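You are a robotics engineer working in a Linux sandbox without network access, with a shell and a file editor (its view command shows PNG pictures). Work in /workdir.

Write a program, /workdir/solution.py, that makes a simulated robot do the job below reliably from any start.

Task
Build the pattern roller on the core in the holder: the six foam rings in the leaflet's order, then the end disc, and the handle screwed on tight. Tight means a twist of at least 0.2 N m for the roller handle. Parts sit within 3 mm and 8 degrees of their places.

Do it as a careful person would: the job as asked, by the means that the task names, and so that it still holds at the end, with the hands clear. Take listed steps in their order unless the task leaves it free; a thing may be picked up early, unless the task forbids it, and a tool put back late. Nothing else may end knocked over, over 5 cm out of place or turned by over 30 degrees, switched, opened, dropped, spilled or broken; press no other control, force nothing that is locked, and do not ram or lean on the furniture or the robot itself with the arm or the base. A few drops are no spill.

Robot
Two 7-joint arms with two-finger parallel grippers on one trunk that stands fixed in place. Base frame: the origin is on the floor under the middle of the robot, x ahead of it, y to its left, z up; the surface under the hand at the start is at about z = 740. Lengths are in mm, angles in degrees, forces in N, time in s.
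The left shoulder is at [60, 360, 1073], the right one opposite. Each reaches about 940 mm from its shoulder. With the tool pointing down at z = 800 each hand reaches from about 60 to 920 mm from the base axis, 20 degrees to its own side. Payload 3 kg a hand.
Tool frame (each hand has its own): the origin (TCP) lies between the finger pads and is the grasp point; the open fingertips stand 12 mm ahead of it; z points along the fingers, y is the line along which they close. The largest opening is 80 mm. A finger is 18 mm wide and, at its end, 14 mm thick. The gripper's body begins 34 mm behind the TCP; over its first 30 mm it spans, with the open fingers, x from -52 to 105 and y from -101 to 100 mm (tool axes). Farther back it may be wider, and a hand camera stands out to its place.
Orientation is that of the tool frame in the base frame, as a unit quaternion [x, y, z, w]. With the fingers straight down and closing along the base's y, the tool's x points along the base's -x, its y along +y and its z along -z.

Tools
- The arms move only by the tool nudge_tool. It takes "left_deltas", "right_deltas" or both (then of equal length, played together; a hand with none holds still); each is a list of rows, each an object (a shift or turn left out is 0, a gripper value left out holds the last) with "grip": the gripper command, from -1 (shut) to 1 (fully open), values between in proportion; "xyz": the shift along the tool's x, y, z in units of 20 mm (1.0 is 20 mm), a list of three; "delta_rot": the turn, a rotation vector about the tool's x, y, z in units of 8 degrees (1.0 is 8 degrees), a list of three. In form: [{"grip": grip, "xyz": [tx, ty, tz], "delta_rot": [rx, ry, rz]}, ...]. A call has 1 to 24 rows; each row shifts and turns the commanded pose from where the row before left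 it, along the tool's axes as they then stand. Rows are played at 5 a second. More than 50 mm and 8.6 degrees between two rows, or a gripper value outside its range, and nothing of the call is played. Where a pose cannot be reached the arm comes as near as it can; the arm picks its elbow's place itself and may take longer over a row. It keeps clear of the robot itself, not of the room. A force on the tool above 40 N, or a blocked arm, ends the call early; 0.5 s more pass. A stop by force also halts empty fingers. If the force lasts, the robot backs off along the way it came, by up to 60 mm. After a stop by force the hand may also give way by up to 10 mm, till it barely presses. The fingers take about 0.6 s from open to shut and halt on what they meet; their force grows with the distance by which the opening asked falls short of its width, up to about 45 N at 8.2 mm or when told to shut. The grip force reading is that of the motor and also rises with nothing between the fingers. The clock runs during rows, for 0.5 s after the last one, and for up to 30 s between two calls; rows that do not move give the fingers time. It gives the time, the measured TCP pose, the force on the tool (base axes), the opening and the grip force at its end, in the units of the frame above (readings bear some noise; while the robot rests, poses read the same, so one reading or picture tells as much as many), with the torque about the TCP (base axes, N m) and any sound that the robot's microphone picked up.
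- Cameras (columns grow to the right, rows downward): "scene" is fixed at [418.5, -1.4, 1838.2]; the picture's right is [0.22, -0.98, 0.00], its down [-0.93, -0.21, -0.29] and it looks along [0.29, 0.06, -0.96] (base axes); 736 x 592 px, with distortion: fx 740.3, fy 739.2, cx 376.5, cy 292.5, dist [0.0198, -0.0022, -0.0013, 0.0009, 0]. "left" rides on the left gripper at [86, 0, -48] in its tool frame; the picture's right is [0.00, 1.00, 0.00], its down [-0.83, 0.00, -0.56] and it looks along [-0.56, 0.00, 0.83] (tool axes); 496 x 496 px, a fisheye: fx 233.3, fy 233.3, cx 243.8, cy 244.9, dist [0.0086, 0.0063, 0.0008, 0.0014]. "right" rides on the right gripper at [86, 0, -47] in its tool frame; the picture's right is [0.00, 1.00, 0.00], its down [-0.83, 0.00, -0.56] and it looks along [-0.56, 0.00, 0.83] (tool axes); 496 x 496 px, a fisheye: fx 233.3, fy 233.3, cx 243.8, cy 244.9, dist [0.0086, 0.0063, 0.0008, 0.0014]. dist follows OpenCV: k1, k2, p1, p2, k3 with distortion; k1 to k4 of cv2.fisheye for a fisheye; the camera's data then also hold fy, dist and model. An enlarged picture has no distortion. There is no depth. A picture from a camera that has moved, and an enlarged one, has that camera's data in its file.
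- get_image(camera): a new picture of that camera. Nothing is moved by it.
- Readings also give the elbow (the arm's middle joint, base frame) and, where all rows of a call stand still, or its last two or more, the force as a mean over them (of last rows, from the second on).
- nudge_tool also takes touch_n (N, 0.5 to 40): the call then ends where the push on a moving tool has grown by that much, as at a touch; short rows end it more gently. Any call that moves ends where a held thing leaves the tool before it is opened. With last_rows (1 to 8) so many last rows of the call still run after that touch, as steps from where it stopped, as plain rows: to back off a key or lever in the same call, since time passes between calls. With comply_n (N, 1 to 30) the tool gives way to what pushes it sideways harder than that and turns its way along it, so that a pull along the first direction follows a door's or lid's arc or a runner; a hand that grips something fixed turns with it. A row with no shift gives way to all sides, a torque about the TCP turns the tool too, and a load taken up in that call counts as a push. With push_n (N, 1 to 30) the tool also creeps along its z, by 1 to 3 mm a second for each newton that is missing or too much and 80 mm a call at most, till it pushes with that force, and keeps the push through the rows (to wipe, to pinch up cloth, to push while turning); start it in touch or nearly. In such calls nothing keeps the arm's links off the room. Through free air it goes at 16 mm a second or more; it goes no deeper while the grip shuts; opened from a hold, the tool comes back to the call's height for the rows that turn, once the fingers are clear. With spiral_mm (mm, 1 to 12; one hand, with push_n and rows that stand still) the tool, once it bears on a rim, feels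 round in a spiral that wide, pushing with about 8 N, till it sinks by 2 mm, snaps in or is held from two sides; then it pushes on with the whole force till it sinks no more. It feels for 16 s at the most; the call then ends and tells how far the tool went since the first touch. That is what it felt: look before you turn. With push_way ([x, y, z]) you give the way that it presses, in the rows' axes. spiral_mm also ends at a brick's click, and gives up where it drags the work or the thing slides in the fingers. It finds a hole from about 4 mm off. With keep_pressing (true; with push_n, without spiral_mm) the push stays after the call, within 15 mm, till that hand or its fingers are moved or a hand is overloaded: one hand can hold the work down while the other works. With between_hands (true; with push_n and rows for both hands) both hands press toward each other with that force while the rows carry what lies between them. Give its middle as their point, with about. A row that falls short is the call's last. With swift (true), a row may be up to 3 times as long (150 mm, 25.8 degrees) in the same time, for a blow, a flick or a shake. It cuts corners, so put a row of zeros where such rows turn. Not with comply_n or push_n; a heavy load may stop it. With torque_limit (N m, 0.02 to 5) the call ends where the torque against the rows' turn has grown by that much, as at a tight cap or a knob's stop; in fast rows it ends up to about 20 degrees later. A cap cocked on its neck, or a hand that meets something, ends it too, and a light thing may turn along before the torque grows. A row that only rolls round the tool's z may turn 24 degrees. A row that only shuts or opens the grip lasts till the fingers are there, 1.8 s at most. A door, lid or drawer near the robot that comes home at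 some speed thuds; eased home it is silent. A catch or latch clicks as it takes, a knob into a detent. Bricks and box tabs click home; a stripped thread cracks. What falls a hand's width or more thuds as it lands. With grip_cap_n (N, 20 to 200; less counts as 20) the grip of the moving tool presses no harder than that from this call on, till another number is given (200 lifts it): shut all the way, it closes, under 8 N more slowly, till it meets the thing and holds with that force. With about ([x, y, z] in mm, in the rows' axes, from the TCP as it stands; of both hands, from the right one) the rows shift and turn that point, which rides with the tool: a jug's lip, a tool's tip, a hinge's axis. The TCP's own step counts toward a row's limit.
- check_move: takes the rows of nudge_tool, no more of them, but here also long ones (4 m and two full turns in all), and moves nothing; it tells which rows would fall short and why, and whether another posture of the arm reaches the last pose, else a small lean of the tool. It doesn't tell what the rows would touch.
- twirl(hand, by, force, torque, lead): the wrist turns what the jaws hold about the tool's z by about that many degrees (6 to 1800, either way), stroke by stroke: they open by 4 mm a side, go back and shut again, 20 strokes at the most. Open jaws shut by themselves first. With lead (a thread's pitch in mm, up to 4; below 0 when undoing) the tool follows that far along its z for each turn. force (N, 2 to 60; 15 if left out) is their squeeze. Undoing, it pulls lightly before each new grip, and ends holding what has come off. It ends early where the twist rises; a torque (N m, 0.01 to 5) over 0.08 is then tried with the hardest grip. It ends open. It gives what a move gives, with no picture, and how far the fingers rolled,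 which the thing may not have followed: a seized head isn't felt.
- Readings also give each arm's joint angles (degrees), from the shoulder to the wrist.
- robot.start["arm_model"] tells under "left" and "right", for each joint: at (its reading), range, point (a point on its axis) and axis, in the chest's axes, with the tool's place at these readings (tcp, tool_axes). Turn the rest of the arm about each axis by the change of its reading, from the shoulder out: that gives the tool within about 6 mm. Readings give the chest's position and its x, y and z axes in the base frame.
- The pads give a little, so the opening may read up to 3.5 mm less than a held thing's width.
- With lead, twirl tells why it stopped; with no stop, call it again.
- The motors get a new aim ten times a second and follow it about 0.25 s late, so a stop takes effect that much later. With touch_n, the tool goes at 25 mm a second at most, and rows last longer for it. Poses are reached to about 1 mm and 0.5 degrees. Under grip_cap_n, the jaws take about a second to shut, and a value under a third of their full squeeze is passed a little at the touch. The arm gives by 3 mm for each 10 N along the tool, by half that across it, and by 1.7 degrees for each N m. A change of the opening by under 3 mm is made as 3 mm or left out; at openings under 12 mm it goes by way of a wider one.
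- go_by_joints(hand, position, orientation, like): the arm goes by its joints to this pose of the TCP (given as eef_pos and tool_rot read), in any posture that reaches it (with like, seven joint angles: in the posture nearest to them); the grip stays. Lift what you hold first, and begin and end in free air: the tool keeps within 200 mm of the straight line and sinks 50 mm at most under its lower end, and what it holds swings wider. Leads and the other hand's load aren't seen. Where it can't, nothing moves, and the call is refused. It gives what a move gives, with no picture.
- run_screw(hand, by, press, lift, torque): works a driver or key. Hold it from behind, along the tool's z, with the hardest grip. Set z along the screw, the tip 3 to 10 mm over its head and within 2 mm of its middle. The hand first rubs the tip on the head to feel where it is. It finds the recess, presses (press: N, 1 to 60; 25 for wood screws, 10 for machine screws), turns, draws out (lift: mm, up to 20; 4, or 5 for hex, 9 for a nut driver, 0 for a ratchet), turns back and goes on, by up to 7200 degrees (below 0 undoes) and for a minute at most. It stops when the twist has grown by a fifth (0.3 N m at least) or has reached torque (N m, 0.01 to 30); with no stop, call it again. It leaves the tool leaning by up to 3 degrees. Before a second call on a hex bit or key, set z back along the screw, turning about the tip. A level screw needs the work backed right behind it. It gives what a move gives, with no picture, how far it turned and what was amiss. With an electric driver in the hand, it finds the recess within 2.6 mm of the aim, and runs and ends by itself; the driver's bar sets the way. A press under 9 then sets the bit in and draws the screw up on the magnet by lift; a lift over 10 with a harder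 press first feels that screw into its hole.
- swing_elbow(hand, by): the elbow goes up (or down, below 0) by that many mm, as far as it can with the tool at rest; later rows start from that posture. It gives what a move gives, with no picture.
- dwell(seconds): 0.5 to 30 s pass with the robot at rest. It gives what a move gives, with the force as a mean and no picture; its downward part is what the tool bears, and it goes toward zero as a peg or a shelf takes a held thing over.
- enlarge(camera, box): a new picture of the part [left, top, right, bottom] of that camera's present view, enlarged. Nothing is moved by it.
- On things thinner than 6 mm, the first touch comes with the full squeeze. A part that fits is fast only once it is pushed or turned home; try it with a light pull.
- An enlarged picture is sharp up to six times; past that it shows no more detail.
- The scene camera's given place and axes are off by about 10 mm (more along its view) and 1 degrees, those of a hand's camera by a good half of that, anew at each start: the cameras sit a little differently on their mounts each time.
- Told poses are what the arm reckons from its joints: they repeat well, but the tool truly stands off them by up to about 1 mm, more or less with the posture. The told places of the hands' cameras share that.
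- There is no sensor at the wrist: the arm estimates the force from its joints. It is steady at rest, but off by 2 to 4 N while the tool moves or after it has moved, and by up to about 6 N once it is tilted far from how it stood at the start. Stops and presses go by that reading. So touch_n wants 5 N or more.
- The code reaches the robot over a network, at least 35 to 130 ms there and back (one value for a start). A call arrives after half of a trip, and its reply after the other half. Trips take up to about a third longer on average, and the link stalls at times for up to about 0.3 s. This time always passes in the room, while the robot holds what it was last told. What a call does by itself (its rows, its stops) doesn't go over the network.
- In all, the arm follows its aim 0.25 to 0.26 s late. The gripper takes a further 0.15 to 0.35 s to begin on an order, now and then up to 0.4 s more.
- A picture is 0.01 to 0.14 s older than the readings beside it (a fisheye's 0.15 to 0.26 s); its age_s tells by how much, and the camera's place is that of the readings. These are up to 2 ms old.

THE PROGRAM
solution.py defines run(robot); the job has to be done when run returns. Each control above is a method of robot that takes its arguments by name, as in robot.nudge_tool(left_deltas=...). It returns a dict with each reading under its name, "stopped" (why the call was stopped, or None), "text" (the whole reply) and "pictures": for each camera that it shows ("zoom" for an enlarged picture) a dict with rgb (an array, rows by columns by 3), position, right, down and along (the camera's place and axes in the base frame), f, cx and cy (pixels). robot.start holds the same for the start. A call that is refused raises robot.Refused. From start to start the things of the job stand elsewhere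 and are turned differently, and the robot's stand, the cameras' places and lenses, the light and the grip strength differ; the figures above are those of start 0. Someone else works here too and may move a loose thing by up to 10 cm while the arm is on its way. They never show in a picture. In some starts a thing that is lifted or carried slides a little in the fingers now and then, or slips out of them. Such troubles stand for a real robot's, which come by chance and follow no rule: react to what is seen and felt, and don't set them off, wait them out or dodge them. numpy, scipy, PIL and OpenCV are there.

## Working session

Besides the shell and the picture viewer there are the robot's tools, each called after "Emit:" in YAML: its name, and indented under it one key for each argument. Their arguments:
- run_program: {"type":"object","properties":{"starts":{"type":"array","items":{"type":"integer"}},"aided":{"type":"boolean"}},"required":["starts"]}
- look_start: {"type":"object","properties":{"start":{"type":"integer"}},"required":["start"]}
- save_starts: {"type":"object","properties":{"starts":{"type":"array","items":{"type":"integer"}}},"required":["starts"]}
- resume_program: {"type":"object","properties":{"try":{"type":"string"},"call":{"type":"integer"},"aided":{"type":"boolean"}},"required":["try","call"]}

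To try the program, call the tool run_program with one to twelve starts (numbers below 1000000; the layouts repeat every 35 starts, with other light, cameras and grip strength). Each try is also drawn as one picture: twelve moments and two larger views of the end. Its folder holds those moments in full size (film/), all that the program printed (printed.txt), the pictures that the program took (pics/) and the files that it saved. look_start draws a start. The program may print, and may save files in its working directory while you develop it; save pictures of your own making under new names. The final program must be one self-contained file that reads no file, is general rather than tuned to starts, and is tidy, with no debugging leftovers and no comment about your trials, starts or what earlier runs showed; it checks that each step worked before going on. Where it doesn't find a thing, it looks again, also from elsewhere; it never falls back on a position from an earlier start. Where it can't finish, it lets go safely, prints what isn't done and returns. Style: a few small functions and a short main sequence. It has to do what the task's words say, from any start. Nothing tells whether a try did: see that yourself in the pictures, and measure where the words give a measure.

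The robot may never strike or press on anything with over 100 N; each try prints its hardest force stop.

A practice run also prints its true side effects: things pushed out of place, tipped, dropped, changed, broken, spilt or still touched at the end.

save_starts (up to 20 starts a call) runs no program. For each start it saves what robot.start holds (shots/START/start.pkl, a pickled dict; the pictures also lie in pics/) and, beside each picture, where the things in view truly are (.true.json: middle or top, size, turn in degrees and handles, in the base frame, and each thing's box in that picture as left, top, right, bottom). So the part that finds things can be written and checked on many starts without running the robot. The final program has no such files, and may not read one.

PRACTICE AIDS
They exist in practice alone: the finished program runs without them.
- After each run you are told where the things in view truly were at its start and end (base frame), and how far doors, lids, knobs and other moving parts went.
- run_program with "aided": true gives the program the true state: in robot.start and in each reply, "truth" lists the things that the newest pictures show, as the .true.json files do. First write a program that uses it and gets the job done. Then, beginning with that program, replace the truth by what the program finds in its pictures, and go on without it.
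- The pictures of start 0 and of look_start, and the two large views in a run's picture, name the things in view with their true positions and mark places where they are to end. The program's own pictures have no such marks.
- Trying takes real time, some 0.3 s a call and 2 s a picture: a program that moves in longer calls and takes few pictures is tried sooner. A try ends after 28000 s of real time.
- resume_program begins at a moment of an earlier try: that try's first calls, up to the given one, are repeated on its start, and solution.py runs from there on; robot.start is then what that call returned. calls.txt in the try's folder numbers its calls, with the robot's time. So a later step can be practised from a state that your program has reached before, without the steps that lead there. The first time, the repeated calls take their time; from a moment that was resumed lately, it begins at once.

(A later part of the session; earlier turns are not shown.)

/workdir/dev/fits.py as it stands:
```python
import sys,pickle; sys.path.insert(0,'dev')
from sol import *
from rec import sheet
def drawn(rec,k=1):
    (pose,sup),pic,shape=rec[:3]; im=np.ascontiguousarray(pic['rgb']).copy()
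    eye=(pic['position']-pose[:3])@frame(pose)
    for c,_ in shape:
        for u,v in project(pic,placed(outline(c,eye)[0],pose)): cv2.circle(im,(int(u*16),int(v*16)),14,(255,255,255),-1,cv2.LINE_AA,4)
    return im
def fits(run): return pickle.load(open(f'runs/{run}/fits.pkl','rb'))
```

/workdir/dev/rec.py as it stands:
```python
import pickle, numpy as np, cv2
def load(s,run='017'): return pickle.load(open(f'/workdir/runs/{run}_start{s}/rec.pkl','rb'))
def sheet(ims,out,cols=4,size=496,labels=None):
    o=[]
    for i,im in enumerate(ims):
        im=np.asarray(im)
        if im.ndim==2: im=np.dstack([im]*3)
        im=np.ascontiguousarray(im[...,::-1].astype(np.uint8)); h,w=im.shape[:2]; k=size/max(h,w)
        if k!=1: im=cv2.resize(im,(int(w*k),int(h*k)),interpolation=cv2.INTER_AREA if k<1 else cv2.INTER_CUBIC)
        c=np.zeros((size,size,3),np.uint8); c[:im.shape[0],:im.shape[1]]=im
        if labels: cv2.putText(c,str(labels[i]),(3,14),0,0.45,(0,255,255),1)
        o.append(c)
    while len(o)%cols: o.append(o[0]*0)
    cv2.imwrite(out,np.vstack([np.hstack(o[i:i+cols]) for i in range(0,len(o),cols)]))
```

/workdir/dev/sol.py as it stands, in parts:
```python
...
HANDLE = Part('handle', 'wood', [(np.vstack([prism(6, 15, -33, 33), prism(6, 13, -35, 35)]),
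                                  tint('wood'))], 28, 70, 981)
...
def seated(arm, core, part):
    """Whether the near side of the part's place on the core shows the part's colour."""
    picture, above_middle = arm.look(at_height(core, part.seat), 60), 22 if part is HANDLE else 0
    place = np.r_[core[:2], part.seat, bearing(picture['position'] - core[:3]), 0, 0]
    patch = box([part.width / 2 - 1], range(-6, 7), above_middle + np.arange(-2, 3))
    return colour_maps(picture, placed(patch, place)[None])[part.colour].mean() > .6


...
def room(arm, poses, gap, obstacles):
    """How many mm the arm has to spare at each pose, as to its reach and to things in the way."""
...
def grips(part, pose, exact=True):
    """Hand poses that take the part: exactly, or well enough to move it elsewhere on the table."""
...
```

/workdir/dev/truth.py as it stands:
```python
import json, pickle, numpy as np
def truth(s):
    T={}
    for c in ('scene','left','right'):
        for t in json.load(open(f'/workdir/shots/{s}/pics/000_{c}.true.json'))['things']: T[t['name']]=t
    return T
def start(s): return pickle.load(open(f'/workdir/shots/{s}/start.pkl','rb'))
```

Emit:
resume_program:
  try: "024_start12"
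  call: 428
  aided: true

```text
start 12: the program ran to its end; ended at 1076 s after 27 calls; force stops 0; side effects: none; picture: runs/028_start12/film.png
truly, at the start (base frame, mm): dotted foam ring middle [518.0, -213.0, 749.0], turned -169.0 degrees; barred foam ring middle [667.0, 262.0, 749.0], turned 48.0 degrees; starred foam ring middle [782.0, 248.0, 749.0], turned -65.0 degrees; chequered foam ring middle [796.0, 81.0, 749.0], turned -92.0 degrees; speckled foam ring middle [570.0, 257.0, 749.0], turned -41.0 degrees; diamond foam ring middle [747.0, -186.0, 749.0], turned 101.0 degrees; end disc middle [598.0, 91.0, 745.0], turned 152.0 degrees; roller handle middle [680.0, 182.0, 753.0], turned 0.0 degrees; roller core middle [710.0, 100.0, 852.0], turned -90.0 degrees
truly, at the end (base frame, mm): dotted foam ring middle [710.0, 100.0, 837.0], turned -2.0 degrees; barred foam ring middle [710.0, 100.0, 855.0], turned 87.0 degrees; starred foam ring middle [710.0, 100.0, 873.0], turned -93.0 degrees; chequered foam ring middle [710.0, 100.0, 891.0], turned -93.0 degrees; speckled foam ring middle [710.0, 100.0, 909.0], turned -94.0 degrees; diamond foam ring middle [710.0, 100.0, 927.0], turned -95.0 degrees; end disc middle [710.0, 100.0, 941.0], turned 174.0 degrees; roller handle middle [710.0, 100.0, 981.0], turned -34.0 degrees; roller core middle [710.0, 100.0, 852.0], turned -92.0 degrees
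0.2 78.0 1005.0 837 ['fingers rolled: 334.0', 'strokes: 4', 'stopped: the twist at the wrist rose to the torque asked for']
0.3 68.0 1005.1 849 ['fingers rolled: 2.0', 'strokes: 2', 'stopped: the twist at the wrist rose to the torque asked for']
0.45 68.0 1005.0 861 ['fingers rolled: 1.0', 'strokes: 2', 'stopped: the twist at the wrist rose to the torque asked for']
0.45 66.0 1005.9 886 ['fingers rolled: 120.0', 'strokes: 4']
0.45 66.0 1006.3 909 ['fingers rolled: 33.0', 'strokes: 3', 'stopped: the twist at the wrist rose to the torque asked for']
0.6 64.0 1006.7 935 ['fingers rolled: 90.0', 'strokes: 4', 'stopped: it turns too hard, or the strokes slip, at about 0.52 N m']
0.6 62.0 1007.5 960 ['fingers rolled: 90.0', 'strokes: 4', 'stopped: it turns too hard, or the strokes slip, at about 0.54 N m']
0.8 62.0 1008.1 986 ['fingers rolled: 90.0', 'strokes: 4', 'stopped: it turns too hard, or the strokes slip, at about 0.56 N m']
0.8 61.0 1008.4 1002 ['fingers rolled: 120.0', 'strokes: 3']
1.2 60.0 1008.5 1018 ['fingers rolled: 120.0', 'strokes: 3']
1.2 60.0 1008.2 1044 ['fingers rolled: 120.0', 'strokes: 4']
2 59.0 1008.5 1060 ['fingers rolled: 120.0', 'strokes: 3']
2 58.0 1008.3 1076 ['fingers rolled: 120.0', 'strokes: 3']
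```

```bash
cd /workdir
python3 - <<'EOF'
import sys; sys.path.insert(0,'dev')
from fits import *
np.set_printoptions(suppress=True,precision=1,linewidth=200)
for run in ('023_start2','024_start12','024_start29'):
    F=fits(run)
    for r in F:
        if r[5] in('find_core','<genexpr>','measure_core','aim_camera'):
            print(run,'%.0f'%r[7],r[5],'n',len(r[2][0][0]),'z',r[2][0][0][:,2].max(),'from',r[3][[0,1,3]],'to',r[0][0][[0,1,3]],'%.2f'%r[0][1], [t['centre'][:2] for k,t in r[6].items() if 'core' in k])
EOF
```

```text
023_start2 11 <genexpr> n 8 z 7.0 from [658.  38. -60.] to [652.1  48.1   0.2] 0.72 [[660.0, 50.0]]
023_start2 11 <genexpr> n 8 z 7.0 from [658.  38.   0.] to [651.9  47.8  -0.3] 0.75 [[660.0, 50.0]]
023_start2 11 <genexpr> n 8 z 7.0 from [658.  38.  60.] to [652.1  48.1   0.2] 0.72 [[660.0, 50.0]]
023_start2 21 measure_core n 8 z 7.0 from [651.9  47.8  -0.3] to [661.1  46.7  -0.6] 0.80 [[660.0, 50.0]]
023_start2 21 measure_core n 8 z 201.0 from [661.1  46.7  -0.6] to [659.1  47.3  -0.6] 0.75 [[660.0, 50.0]]
023_start2 29 measure_core n 8 z 7.0 from [651.9  47.8  -0.3] to [658.4  48.4  -0.7] 0.88 [[660.0, 50.0]]
023_start2 29 measure_core n 8 z 201.0 from [658.4  48.4  -0.7] to [667.   46.5  -0.7] 0.80 [[660.0, 50.0]]
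023_start2 37 measure_core n 8 z 7.0 from [651.9  47.8  -0.3] to [659.9  51.5  -0.5] 0.90 [[660.0, 50.0]]
023_start2 37 measure_core n 8 z 201.0 from [659.9  51.5  -0.5] to [663.   56.4  -0.5] 0.45 [[660.0, 50.0]]
023_start2 44 measure_core n 8 z 7.0 from [651.9  47.8  -0.3] to [662.9  49.8  -0.6] 0.85 [[660.0, 50.0]]
023_start2 44 measure_core n 8 z 201.0 from [662.9  49.8  -0.6] to [659.9  49.8  -0.6] 0.75 [[660.0, 50.0]]
023_start2 51 aim_camera n 8 z 7.0 from [660.   49.9  -0.6] to [651.9  47.7  -0.1] 0.72 [[660.0, 50.0]]
023_start2 51 aim_camera n 8 z 7.0 from [660.   49.9  -0.6] to [661.   44.7  -0.9] 0.68 [[660.0, 50.0]]
024_start12 13 <genexpr> n 8 z 7.0 from [710.  90. -60.] to [721.9  80.6 -90.1] 0.45 [[710.0, 100.0]]
024_start12 13 <genexpr> n 8 z 7.0 from [710.  90.   0.] to [706.5  93.4  -0.1] 0.68 [[710.0, 100.0]]
024_start12 13 <genexpr> n 8 z 7.0 from [710.  90.  60.] to [722.8  78.6  86.3] 0.35 [[710.0, 100.0]]
024_start12 24 measure_core n 8 z 7.0 from [706.5  93.4  -0.1] to [711.9 100.9  -1.2] 0.78 [[710.0, 100.0]]
024_start12 24 measure_core n 8 z 201.0 from [711.9 100.9  -1.2] to [714.4 109.6  -1.2] 0.80 [[710.0, 100.0]]
024_start12 32 measure_core n 8 z 7.0 from [706.5  93.4  -0.1] to [710.6  98.   -0.6] 0.88 [[710.0, 100.0]]
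024_start12 32 measure_core n 8 z 201.0 from [710.6  98.   -0.6] to [709.4  99.5  -0.6] 0.80 [[710.0, 100.0]]
024_start12 40 measure_core n 8 z 7.0 from [706.5  93.4  -0.1] to [707.1  98.9  -1.1] 0.82 [[710.0, 100.0]]
024_start12 40 measure_core n 8 z 201.0 from [707.1  98.9  -1.1] to [709.6  99.7  -1.1] 0.80 [[710.0, 100.0]]
024_start12 48 measure_core n 8 z 7.0 from [706.5  93.4  -0.1] to [708.7 101.8  -0.6] 0.85 [[710.0, 100.0]]
024_start12 48 measure_core n 8 z 201.0 from [708.7 101.8  -0.6] to [708.6  99.5  -0.6] 0.80 [[710.0, 100.0]]
024_start12 55 aim_camera n 8 z 7.0 from [709.7  99.2  -0.9] to [706.6  92.   -0.3] 0.47 [[710.0, 100.0]]
024_start12 55 aim_camera n 8 z 7.0 from [709.7  99.2  -0.9] to [725.1 110.3   0. ] 0.75 [[710.0, 100.0]]
024_start29 12 <genexpr> n 8 z 7.0 from [762.  34. -60.] to [760.9  37.3  -1. ] 0.75 [[760.0, 50.0]]
024_start29 12 <genexpr> n 8 z 7.0 from [762.  34.   0.] to [760.9  37.2  -1.1] 0.75 [[760.0, 50.0]]
024_start29 12 <genexpr> n 8 z 7.0 from [762.  34.  60.] to [760.9  37.3  -0.9] 0.75 [[760.0, 50.0]]
024_start29 22 measure_core n 8 z 7.0 from [760.9  37.3  -1. ] to [763.5  27.   -1.7] 0.53 [[760.0, 50.0]]
024_start29 22 measure_core n 8 z 201.0 from [763.5  27.   -1.7] to [760.   46.   -1.7] 0.70 [[760.0, 50.0]]
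024_start29 30 measure_core n 8 z 7.0 from [760.9  37.3  -1. ] to [762.1  46.7  -0.7] 0.85 [[760.0, 50.0]]
024_start29 30 measure_core n 8 z 201.0 from [762.1  46.7  -0.7] to [760.1  48.6  -0.7] 0.78 [[760.0, 50.0]]
024_start29 38 measure_core n 8 z 7.0 from [760.9  37.3  -1. ] to [756.3  49.1  -1.1] 0.85 [[760.0, 50.0]]
024_start29 38 measure_core n 8 z 201.0 from [756.3  49.1  -1.1] to [755.2  46.3  -1.1] 0.33 [[760.0, 50.0]]
024_start29 46 measure_core n 8 z 7.0 from [760.9  37.3  -1. ] to [758.9  22.6   0.2] 0.40 [[760.0, 50.0]]
024_start29 46 measure_core n 8 z 201.0 from [758.9  22.6   0.2] to [760.1  51.3   0.2] 0.80 [[760.0, 50.0]]
024_start29 53 aim_camera n 8 z 7.0 from [759.5  50.2  -0.8] to [761.   37.4  -1.6] 0.78 [[760.0, 50.0]]
024_start29 53 aim_camera n 8 z 7.0 from [759.5  50.2  -0.8] to [768.3  45.9  -1.4] 0.62 [[760.0, 50.0]]
```

```bash
cd /workdir; python3 dev/t_plan.py 2>&1 | cut -c1-260
```

```text
0 | purple ring | core | [710.  50.] | at | [853.  46.  41.] | l 8 72 30 -5 hook | r 8 18 -30 0 hook | r 17 18 -30 -5 hook | r 11 20 -28 > -21 core | 3s
0 | handle | core | [710.  50.] | at | [625.  51.  60.] | r 9 60 -20 > 0 tab | l 22 0 0 > 0 core | 0s
3 | handle | core | [660. 150.] | at | [659. 259.  82.] | l 21 57 0 > -115 tab | l 10 -90 -20 > 0 tab | l 21 0 0 > 0 core | 0s
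5 | orange ring | core | [660. 100.] | at | [747. 139. 173.] | l 21 12 20 0 hook | l 11 0 -10 > 7 core | 2s
5 | handle | core | [660. 100.] | at | [830. 178. 111.] | l 10 111 20 > -90 tab | l 22 -65 10 > -65 tab | l 22 -65 10 > -65 tab | r 22 65 10 > 5 tab | l 19 -150 -20 > 0 tab | LOOP | 0s
6 | end disc | core | [710. 150.] | at | [818.  90. -98.] | l 18 -150 40 0 hook | l 10 40 -28 > -42 core | 1s
6 | handle | core | [710. 150.] | at | [768. 244. -40.] | l 8 -40 -20 > 0 tab | l 21 0 0 > 0 core | 0s
7 | handle | core | [660.   0.] | at | [578. 248. -56.] | l 22 -31 10 > -65 tab | l 22 -65 10 > -65 tab | l 22 -65 10 > -65 tab | r 22 65 10 > 5 tab | l 18 -150 -20 > 60 tab | LOOP | 0s
8 | yellow ring | core | [710.  50.] | at | [827.  78. 101.] | l 15 -18 -25 5 hook | l 20 -12 -20 5 hook | l 11 -10 -20 > -21 core | 2s
8 | handle | core | [710.  50.] | at | [791. 170. 133.] | l 20 -47 0 > 30 tab | r 22 5 0 > 5 tab | r 22 5 0 > 5 tab | l 22 5 0 > 5 tab | l 22 5 0 > 5 tab | LOOP | 0s
9 | purple ring | core | [710.   0.] | at | [ 921. -234. -112.] | r 9 10 -28 > 32 core | 0s
10 | handle | core | [660. 100.] | at | [591. 189.  -2.] | l 17 -2 0 > -90 tab | r 22 65 10 > 5 tab | l 19 -150 -20 > 0 tab | l 18 0 0 > 0 core | 0s
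11 | orange ring | core | [710. -50.] | at | [814. -17. -63.] | l 21 -156 10 5 hook | l 17 24 -5 -5 hook | l 18 -160 10 > -97 core | 3s
12 | green ring | core | [710. 100.] | at | [796.  81. -92.] | r 13 0 -15 5 hook | l 13 -228 -5 -5 hook | l 22 -30 0 5 hook | r 22 90 -10 > 2 core | 4s
12 | handle | core | [710. 100.] | at | [ 680.  182. -180.] | l 15 -25 0 > 5 tab | l 22 -150 -20 > 0 tab | l 18 0 0 > 0 core | 0s
15 | purple ring | core | [710.  50.] | at | [800.  96.  87.] | l 21 6 -15 0 hook | l 22 -110 -20 > -107 core | 2s
15 | handle | core | [710.  50.] | at | [662. 203.  94.] | l 20 -61 0 > 55 tab | r 22 5 0 > 5 tab | l 22 5 0 > 5 tab | r 22 5 0 > 5 tab | l 22 5 0 > 5 tab | LOOP | 0s
16 | green ring | core | [ 660. -100.] | at | [727. -51. -92.] | l 20 0 0 0 hook | l 16 0 0 > 2 core | 3s
16 | handle | core | [ 660. -100.] | at | [576.  83. -74.] | r 21 -49 0 > 115 tab | r 22 65 10 > 65 tab | r 22 65 10 > 65 tab | r 22 65 10 > 65 tab | r 22 65 10 > 65 tab | LOOP | 0s
17 | handle | core | [690.  50.] | at | [ 719. -346. -123.] | r 22 32 0 > 5 tab | r 8 210 -20 > -30 tab | l 22 0 0 > 0 core | 0s
18 | handle | core | [ 690. -150.] | at | [ 699. -259. -117.] | r 22 63 0 > -30 tab | r 22 150 -20 > 0 tab | r 20 0 0 > 0 core | 0s
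19 | handle | core | [660.   0.] | at | [535. 247. -36.] | l 22 -11 10 > -65 tab | l 22 -65 10 > -65 tab | l 22 -65 10 > -65 tab | r 22 65 10 > 5 tab | l 18 -150 -20 > -30 tab | LOOP | 0s
21 | blue ring | core | [660. 150.] | at | [ 739.  131. -117.] | l 9 30 30 > -33 core | 0s
22 | end disc | core | [660. 200.] | at | [ 893.  142. -107.] | l 6 -132 50 -5 hook | l 13 -114 45 0 hook | l 10 -120 48 > 77 core | 1s
23 | handle | core | [660. -50.] | at | [ 817.  -69. -142.] | r 8 -117 48 > -65 tab | l 22 -65 10 > -65 tab | r 22 65 10 > 5 tab | r 22 210 -20 > 30 tab | l 18 0 0 > 0 core | 0s
24 | handle | core | [660. 100.] | at | [670. 252. 142.] | l 22 -38 0 > 0 tab | l 18 -180 -20 > 0 tab | l 18 0 0 > 0 core | 0s
25 | purple ring | core | [710. 150.] | at | [895. 145. -30.] | l -2 108 30 5 hook | l 1 72 25 -5 hook | l 8 72 20 5 hook | l 9 66 25 5 hook | l 8 6 -15 -5 hook | LOOP | 5s
26 | orange ring | core | [710.  50.] | at | [867. -19. -73.] | r 15 6 -30 -5 hook | r 9 10 -28 > -7 core | 0s
28 | handle | core | [660.   0.] | at | [641. 164. 105.] | l 22 -50 0 > -5 tab | r 22 150 -20 > -30 tab | l 18 0 0 > 0 core | 0s
29 | purple ring | core | [760.  50.] | at | [840.  13.   1.] | r 12 -12 -15 5 hook | r 22 -24 -10 5 hook | r 19 -100 40 > -101 core | 1s
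29 | handle | core | [760.  50.] | at | [ 837.  211. -169.] | l 21 11 0 > 60 tab | l 20 -120 -20 > 0 tab | l 18 0 0 > 0 core | 0s
30 | handle | core | [710. 100.] | at | [675. 247.  69.] | l 21 44 0 > -115 tab | l 10 -90 -20 > 0 tab | l 21 0 0 > 0 core | 0s
32 | purple ring | core | [710. 100.] | at | [ 799.   29. -136.] | l 17 -18 -10 5 hook | r 22 80 -20 > 36 core | 2s
32 | handle | core | [710. 100.] | at | [552. 106. 154.] | r 8 154 -20 > 0 tab | l 21 0 0 > 0 core | 0s
33 | handle | core | [710. 150.] | at | [634. 400. 134.] | l 22 -21 10 > -5 tab | r 22 150 -20 > 0 tab | l 21 0 0 > 0 core | 0s
34 | handle | core | [660.  50.] | at | [430. 243.   3.] | l 22 3 20 > -90 tab | r 22 65 10 > 5 tab | r 22 5 10 > 5 tab | r 22 5 10 > 5 tab | r 22 5 10 > 5 tab | LOOP | 0s
53.576231956481934
```

```bash
cd /workdir; cat > tmp/t1.py <<'EOF'
import sys; sys.path.insert(0,'dev')
from t_plan import *
ob=np.array([[2000,0,743,10.],[480,0,0,1]])
for spot in [(374,0),(430,0),(480,0),(540,0),(600,0),(480,120),(540,150),(600,250)]:
    row=[]
    for yaw in range(-180,180,30):
        pose=np.array([*spot,753,yaw,-90,0.]); picks=grips(HANDLE,pose); picks=picks[(picks[:,4]<=-20)&(np.cos(np.radians(picks[:,3]-pose[3]))>0)]
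        ob[1,:2]=spot
        row.append('%4d:%s'%(yaw,'/'.join('%2.0f'%max(-9,room(a,picks,48,ob).max()) for a in arms)))
    print(spot,*row)
print('put')
for spot in [(374,0),(430,0),(480,0),(540,0),(600,0),(480,120),(540,150),(600,250)]:
    ob[1,:2]=spot
    print(spot,*['%4d:%s'%(yaw,'/'.join('%2.0f'%max(-9,room(a,np.array([[*spot,798,yaw,70,0.]]),48,ob).max()) for a in arms)) for yaw in range(-180,181,30)])
EOF
python3 tmp/t1.py
```

```text
(374, 0) -180:22/22 -150:20/22 -120: 9/-9  -90:-9/-9  -60:-9/-9  -30:-9/-9    0:-9/-9   30:-9/-9   60:-9/-9   90:-9/-9  120:-9/ 9  150:22/20
(430, 0) -180:22/22 -150:22/22 -120:12/-9  -90:-9/-9  -60:-9/-9  -30:-9/-9    0:-9/-9   30:-9/-9   60:-9/-9   90:-9/-9  120:-9/12  150:22/22
(480, 0) -180:22/22 -150:22/22 -120:15/-9  -90:-9/-9  -60:-9/-9  -30:-9/-9    0:-9/-9   30:-9/-9   60:-9/-9   90:-9/-9  120:-9/15  150:22/22
(540, 0) -180:22/22 -150:22/22 -120:19/-9  -90:10/-9  -60:-9/-9  -30:-9/ 9    0:-9/-9   30: 9/-9   60:-9/-9   90:-9/10  120:-9/19  150:22/22
(600, 0) -180:22/22 -150:22/22 -120:22/-9  -90:14/-9  -60:-9/-9  -30:-9/16    0:-9/-9   30:16/-9   60:-9/-9   90:-9/14  120:-9/22  150:22/22
(480, 120) -180:22/22 -150:22/13 -120:16/-9  -90:-9/-9  -60:-9/-9  -30:-9/-9    0:-9/11   30:-9/-9   60:-9/-9   90:-9/ 9  120:-9/18  150:22/22
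(540, 150) -180:22/14 -150:22/ 3 -120:21/-9  -90:10/-9  -60:-9/-9  -30:-9/-9    0:-9/-9   30:-9/-9   60:-9/-9   90:-9/14  120:-9/22  150:22/22
(600, 250) -180:22/-9 -150:22/-9 -120:22/-9  -90:15/-9  -60:-9/-9  -30:-9/-9    0:-9/-9   30:-9/-9   60:-9/-9   90:-9/-9  120:-9/-9  150:20/-9
put
(374, 0) -180:-9/-9 -150:12/-9 -120:22/-9  -90:22/-9  -60:22/-9  -30:22/22    0:22/22   30:22/22   60:-9/22   90:-9/22  120:-9/22  150:-9/12  180:-9/-9
(430, 0) -180:-9/-9 -150: 9/-9 -120:22/-9  -90:22/-9  -60:22/10  -30:22/22    0:22/22   30:22/22   60:10/22   90:-9/22  120:-9/22  150:-9/ 9  180:-9/-9
(480, 0) -180:-9/-9 -150:-9/-9 -120:22/-9  -90:22/-9  -60: 8/12  -30:-9/22    0:22/22   30:22/-9   60:12/ 8   90:-9/22  120:-9/22  150:-9/-9  180:-9/-9
(540, 0) -180:-9/-9 -150:-9/-9 -120:22/-9  -90:22/-9  -60:-9/15  -30:-9/22    0:-9/-9   30:22/-9   60:15/-9   90:-9/22  120:-9/22  150:-9/-9  180:-9/-9
(600, 0) -180:-9/-9 -150:-9/-9 -120:21/-9  -90:-9/-9  -60:-9/17  -30:-9/14    0:-9/-9   30:14/-9   60:17/-9   90:-9/-9  120:-9/21  150:-9/-9  180:-9/-9
(480, 120) -180:-9/-9 -150:-9/-9 -120:19/-9  -90:22/-9  -60:22/-9  -30:22/22    0:22/-9   30:22/-9   60:19/-9   90:-9/-9  120:-9/22  150:-9/12  180:-9/-9
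(540, 150) -180:-9/-9 -150:-9/-9 -120:15/-9  -90:22/-9  -60:22/ 6  -30:22/ 6    0:22/-9   30:22/-9   60:22/-9   90:-9/-9  120:-9/-9  150:-9/ 6  180:-9/-9
(600, 250) -180:-9/-9 -150:-9/-9 -120:-9/-9  -90:22/-9  -60:22/-9  -30: 9/-9    0:-9/-9   30:22/-9   60:22/-9   90:12/-9  120:-9/-9  150:-9/-9  180:-9/-9
```

```bash
cd /workdir; for r in 024_start12 024_start29; do grep -B4 -A2 "draw_out" runs/$r/log.txt | grep -v "identify.* r \|^--" | cut -c1-170; done; python3 - <<'EOF'
import pickle
R=pickle.load(open('runs/024_start29/replies.pkl','rb'))
print([r[6]['text'] for r in R if r[6]['stopped']][0][-700:])
EOF
```

```text
 201   plan r room 13 pick [796, 35, 762, 0, -15, 5] put None
 222   plan r room 14 pick [797, 37, 762, 0, -15, 5] put None
 225   approach green ring ok sup 0.91 err [0.9 0.  0.  2.4]
 229     nudge_tool right {'touch_n': 8} -> TOUCH [797.2  37.7 767.2] F [ 1.1 -2.9 -1.1]
 230   draw_out [-0.3  0.4  4.6 -0.   0.   0.3] gap 24.0
 239   plan l room 10 pick [767, 23, 762, -222, -5, -5] put None
 260   plan l room 10 pick [767, 25, 762, -222, -5, -5] put None
 263   approach green ring ok sup 0.88 err [-0.8  0.2  0.   0.8]
 266     nudge_tool left {'touch_n': 8} -> TOUCH [768.   25.2 765.2] F [ 0.2 -2.1 -0.9]
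 268   draw_out [ 1.4 -0.1  6.6 -0.2  0.1 -0.4] gap 24.4
 277   plan l room 19 pick [775, -2, 762, -24, -5, 5] put None
 297   plan l room 17 pick [776, 0, 762, -24, -5, 5] put None
 301   approach green ring ok sup 0.92 err [ 0.9  0.1  0.  -0.6]
 304     nudge_tool left {'touch_n': 8} -> TOUCH [776.7  -0.1 765.4] F [-0.1 -1.7  1.4]
 306   draw_out [ 0.7 -0.2  6.6 -0.2  0.   0.2] gap 24.2
 314   plan r room 12 pick [781, 23, 755, -10, -10, 0] put [709, 99, 931, -14, -10, 0]
 290   plan r room 11 pick [829, -32, 762, -12, -15, 5] put None
 309   plan r room 9 pick [834, -28, 762, -12, -15, 5] put None
 311   approach purple ring ok sup 0.93 err [  0.7 -66.9   0.   -0.1]
 315     nudge_tool right {'touch_n': 8} -> TOUCH [833.6 -28.  759.5] F [ 1.  -0.1 -0.2]
 316   draw_out [-0.3  0.1 -2.8  0.  -0.1 -0.3] gap 23.8
 325   identify purple ring l [842.1 102.4   0.4   0. ] sup 0.93 err [-0.9 -0.6  0.   0.4]
 325   plan l room 22 pick [816, 138, 762, -144, 0, 5] put None
 344   plan l room 22 pick [816, 138, 762, -144, 0, 5] put None
 347   approach purple ring ok sup 0.93 err [-1.1 -0.4  0.  -0.8]
 350     nudge_tool left {'touch_n': 8} -> TOUCH [816.1 138.5 766.7] F [-0.3  1.9  3.7]
 352   draw_out [-0.1 -0.7  6.9  0.3  0.2  0.3] gap 24.1
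 360   identify purple ring l [829.3 119.1  -0.8   0. ] sup 0.95 err [-0.7  0.1  0.   0.2]
 360   plan l room 22 pick [797, 149, 762, -132, 0, 5] put None
 379   plan l room 22 pick [796, 148, 766, -132, 0, 0] put None
 382   approach purple ring ok sup 0.91 err [-0.9 -0.2  0.  -0.3]
 386     nudge_tool left {'touch_n': 8} -> TOUCH [797.7 148.5 770.6] F [ 2.3 -0.5  1. ]
 387   draw_out [ 0.4  0.3  4.3  0.4 -0.1 -0. ] gap 24.5
 396   identify purple ring l [827.8 121.2  -0.8   0. ] sup 0.93 err [-0.2 -0.8  0.   0.2]
 396   plan l room 22 pick [792, 147, 762, -126, 0, 5] put None
 414   plan l room 22 pick [792, 147, 762, -126, 0, 5] put None
 417   approach purple ring ok sup 0.92 err [-0.5 -0.8  0.  -0.4]
 421     nudge_tool left {'touch_n': 8} -> TOUCH [793.3 147.6 765.7] F [0.2 0.9 2.1]
 422   draw_out [ 1.  -0.4  6.5  0.  -0.4  0.6] gap 24.1
 430   identify purple ring l [805.4 138.3  -5.4   0. ] sup 0.93 err [-0.6  0.3  0.  -1.4]
 430   plan l room 16 pick [805, 138, 754, -90, 0, 0] put [759, 50, 932, 5, 0, 0]
 145.1, 17.2, 61.6, -58.5]
left_elbow: [-67.9, 334.0, 1371.9]
right_eef_pos: [833.6, -28.0, 759.5]
right_tool_rot: [0.098, 0.986, 0.027, 0.135]
right_contact_force: [1.0, -0.1, -0.2]
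right_ft_torque: [0.03, -0.03, 0.04]
right_finger_gap: 79.9
right_gripper_force: 0.1
right_joint angles: [25.2, 80.5, -3.1, 37.5, -3.0, 47.1, 38.2]
right_elbow: [356.0, -225.0, 1043.9]
right joints allow a turn about the tool's z of: [80.0, -250.0]
chest position: [0.0, -0.0, 1073.0]
chest axes: [[1.0, 0.0, 0.0], [0.0, 1.0, -0.0001], [0.0, 0.0001, 1.0]]
stopped in row 4 (right hand): the force on the tool changed by as much as was asked; the commanded pose now lies on the row's line, as far along as the tool got
```

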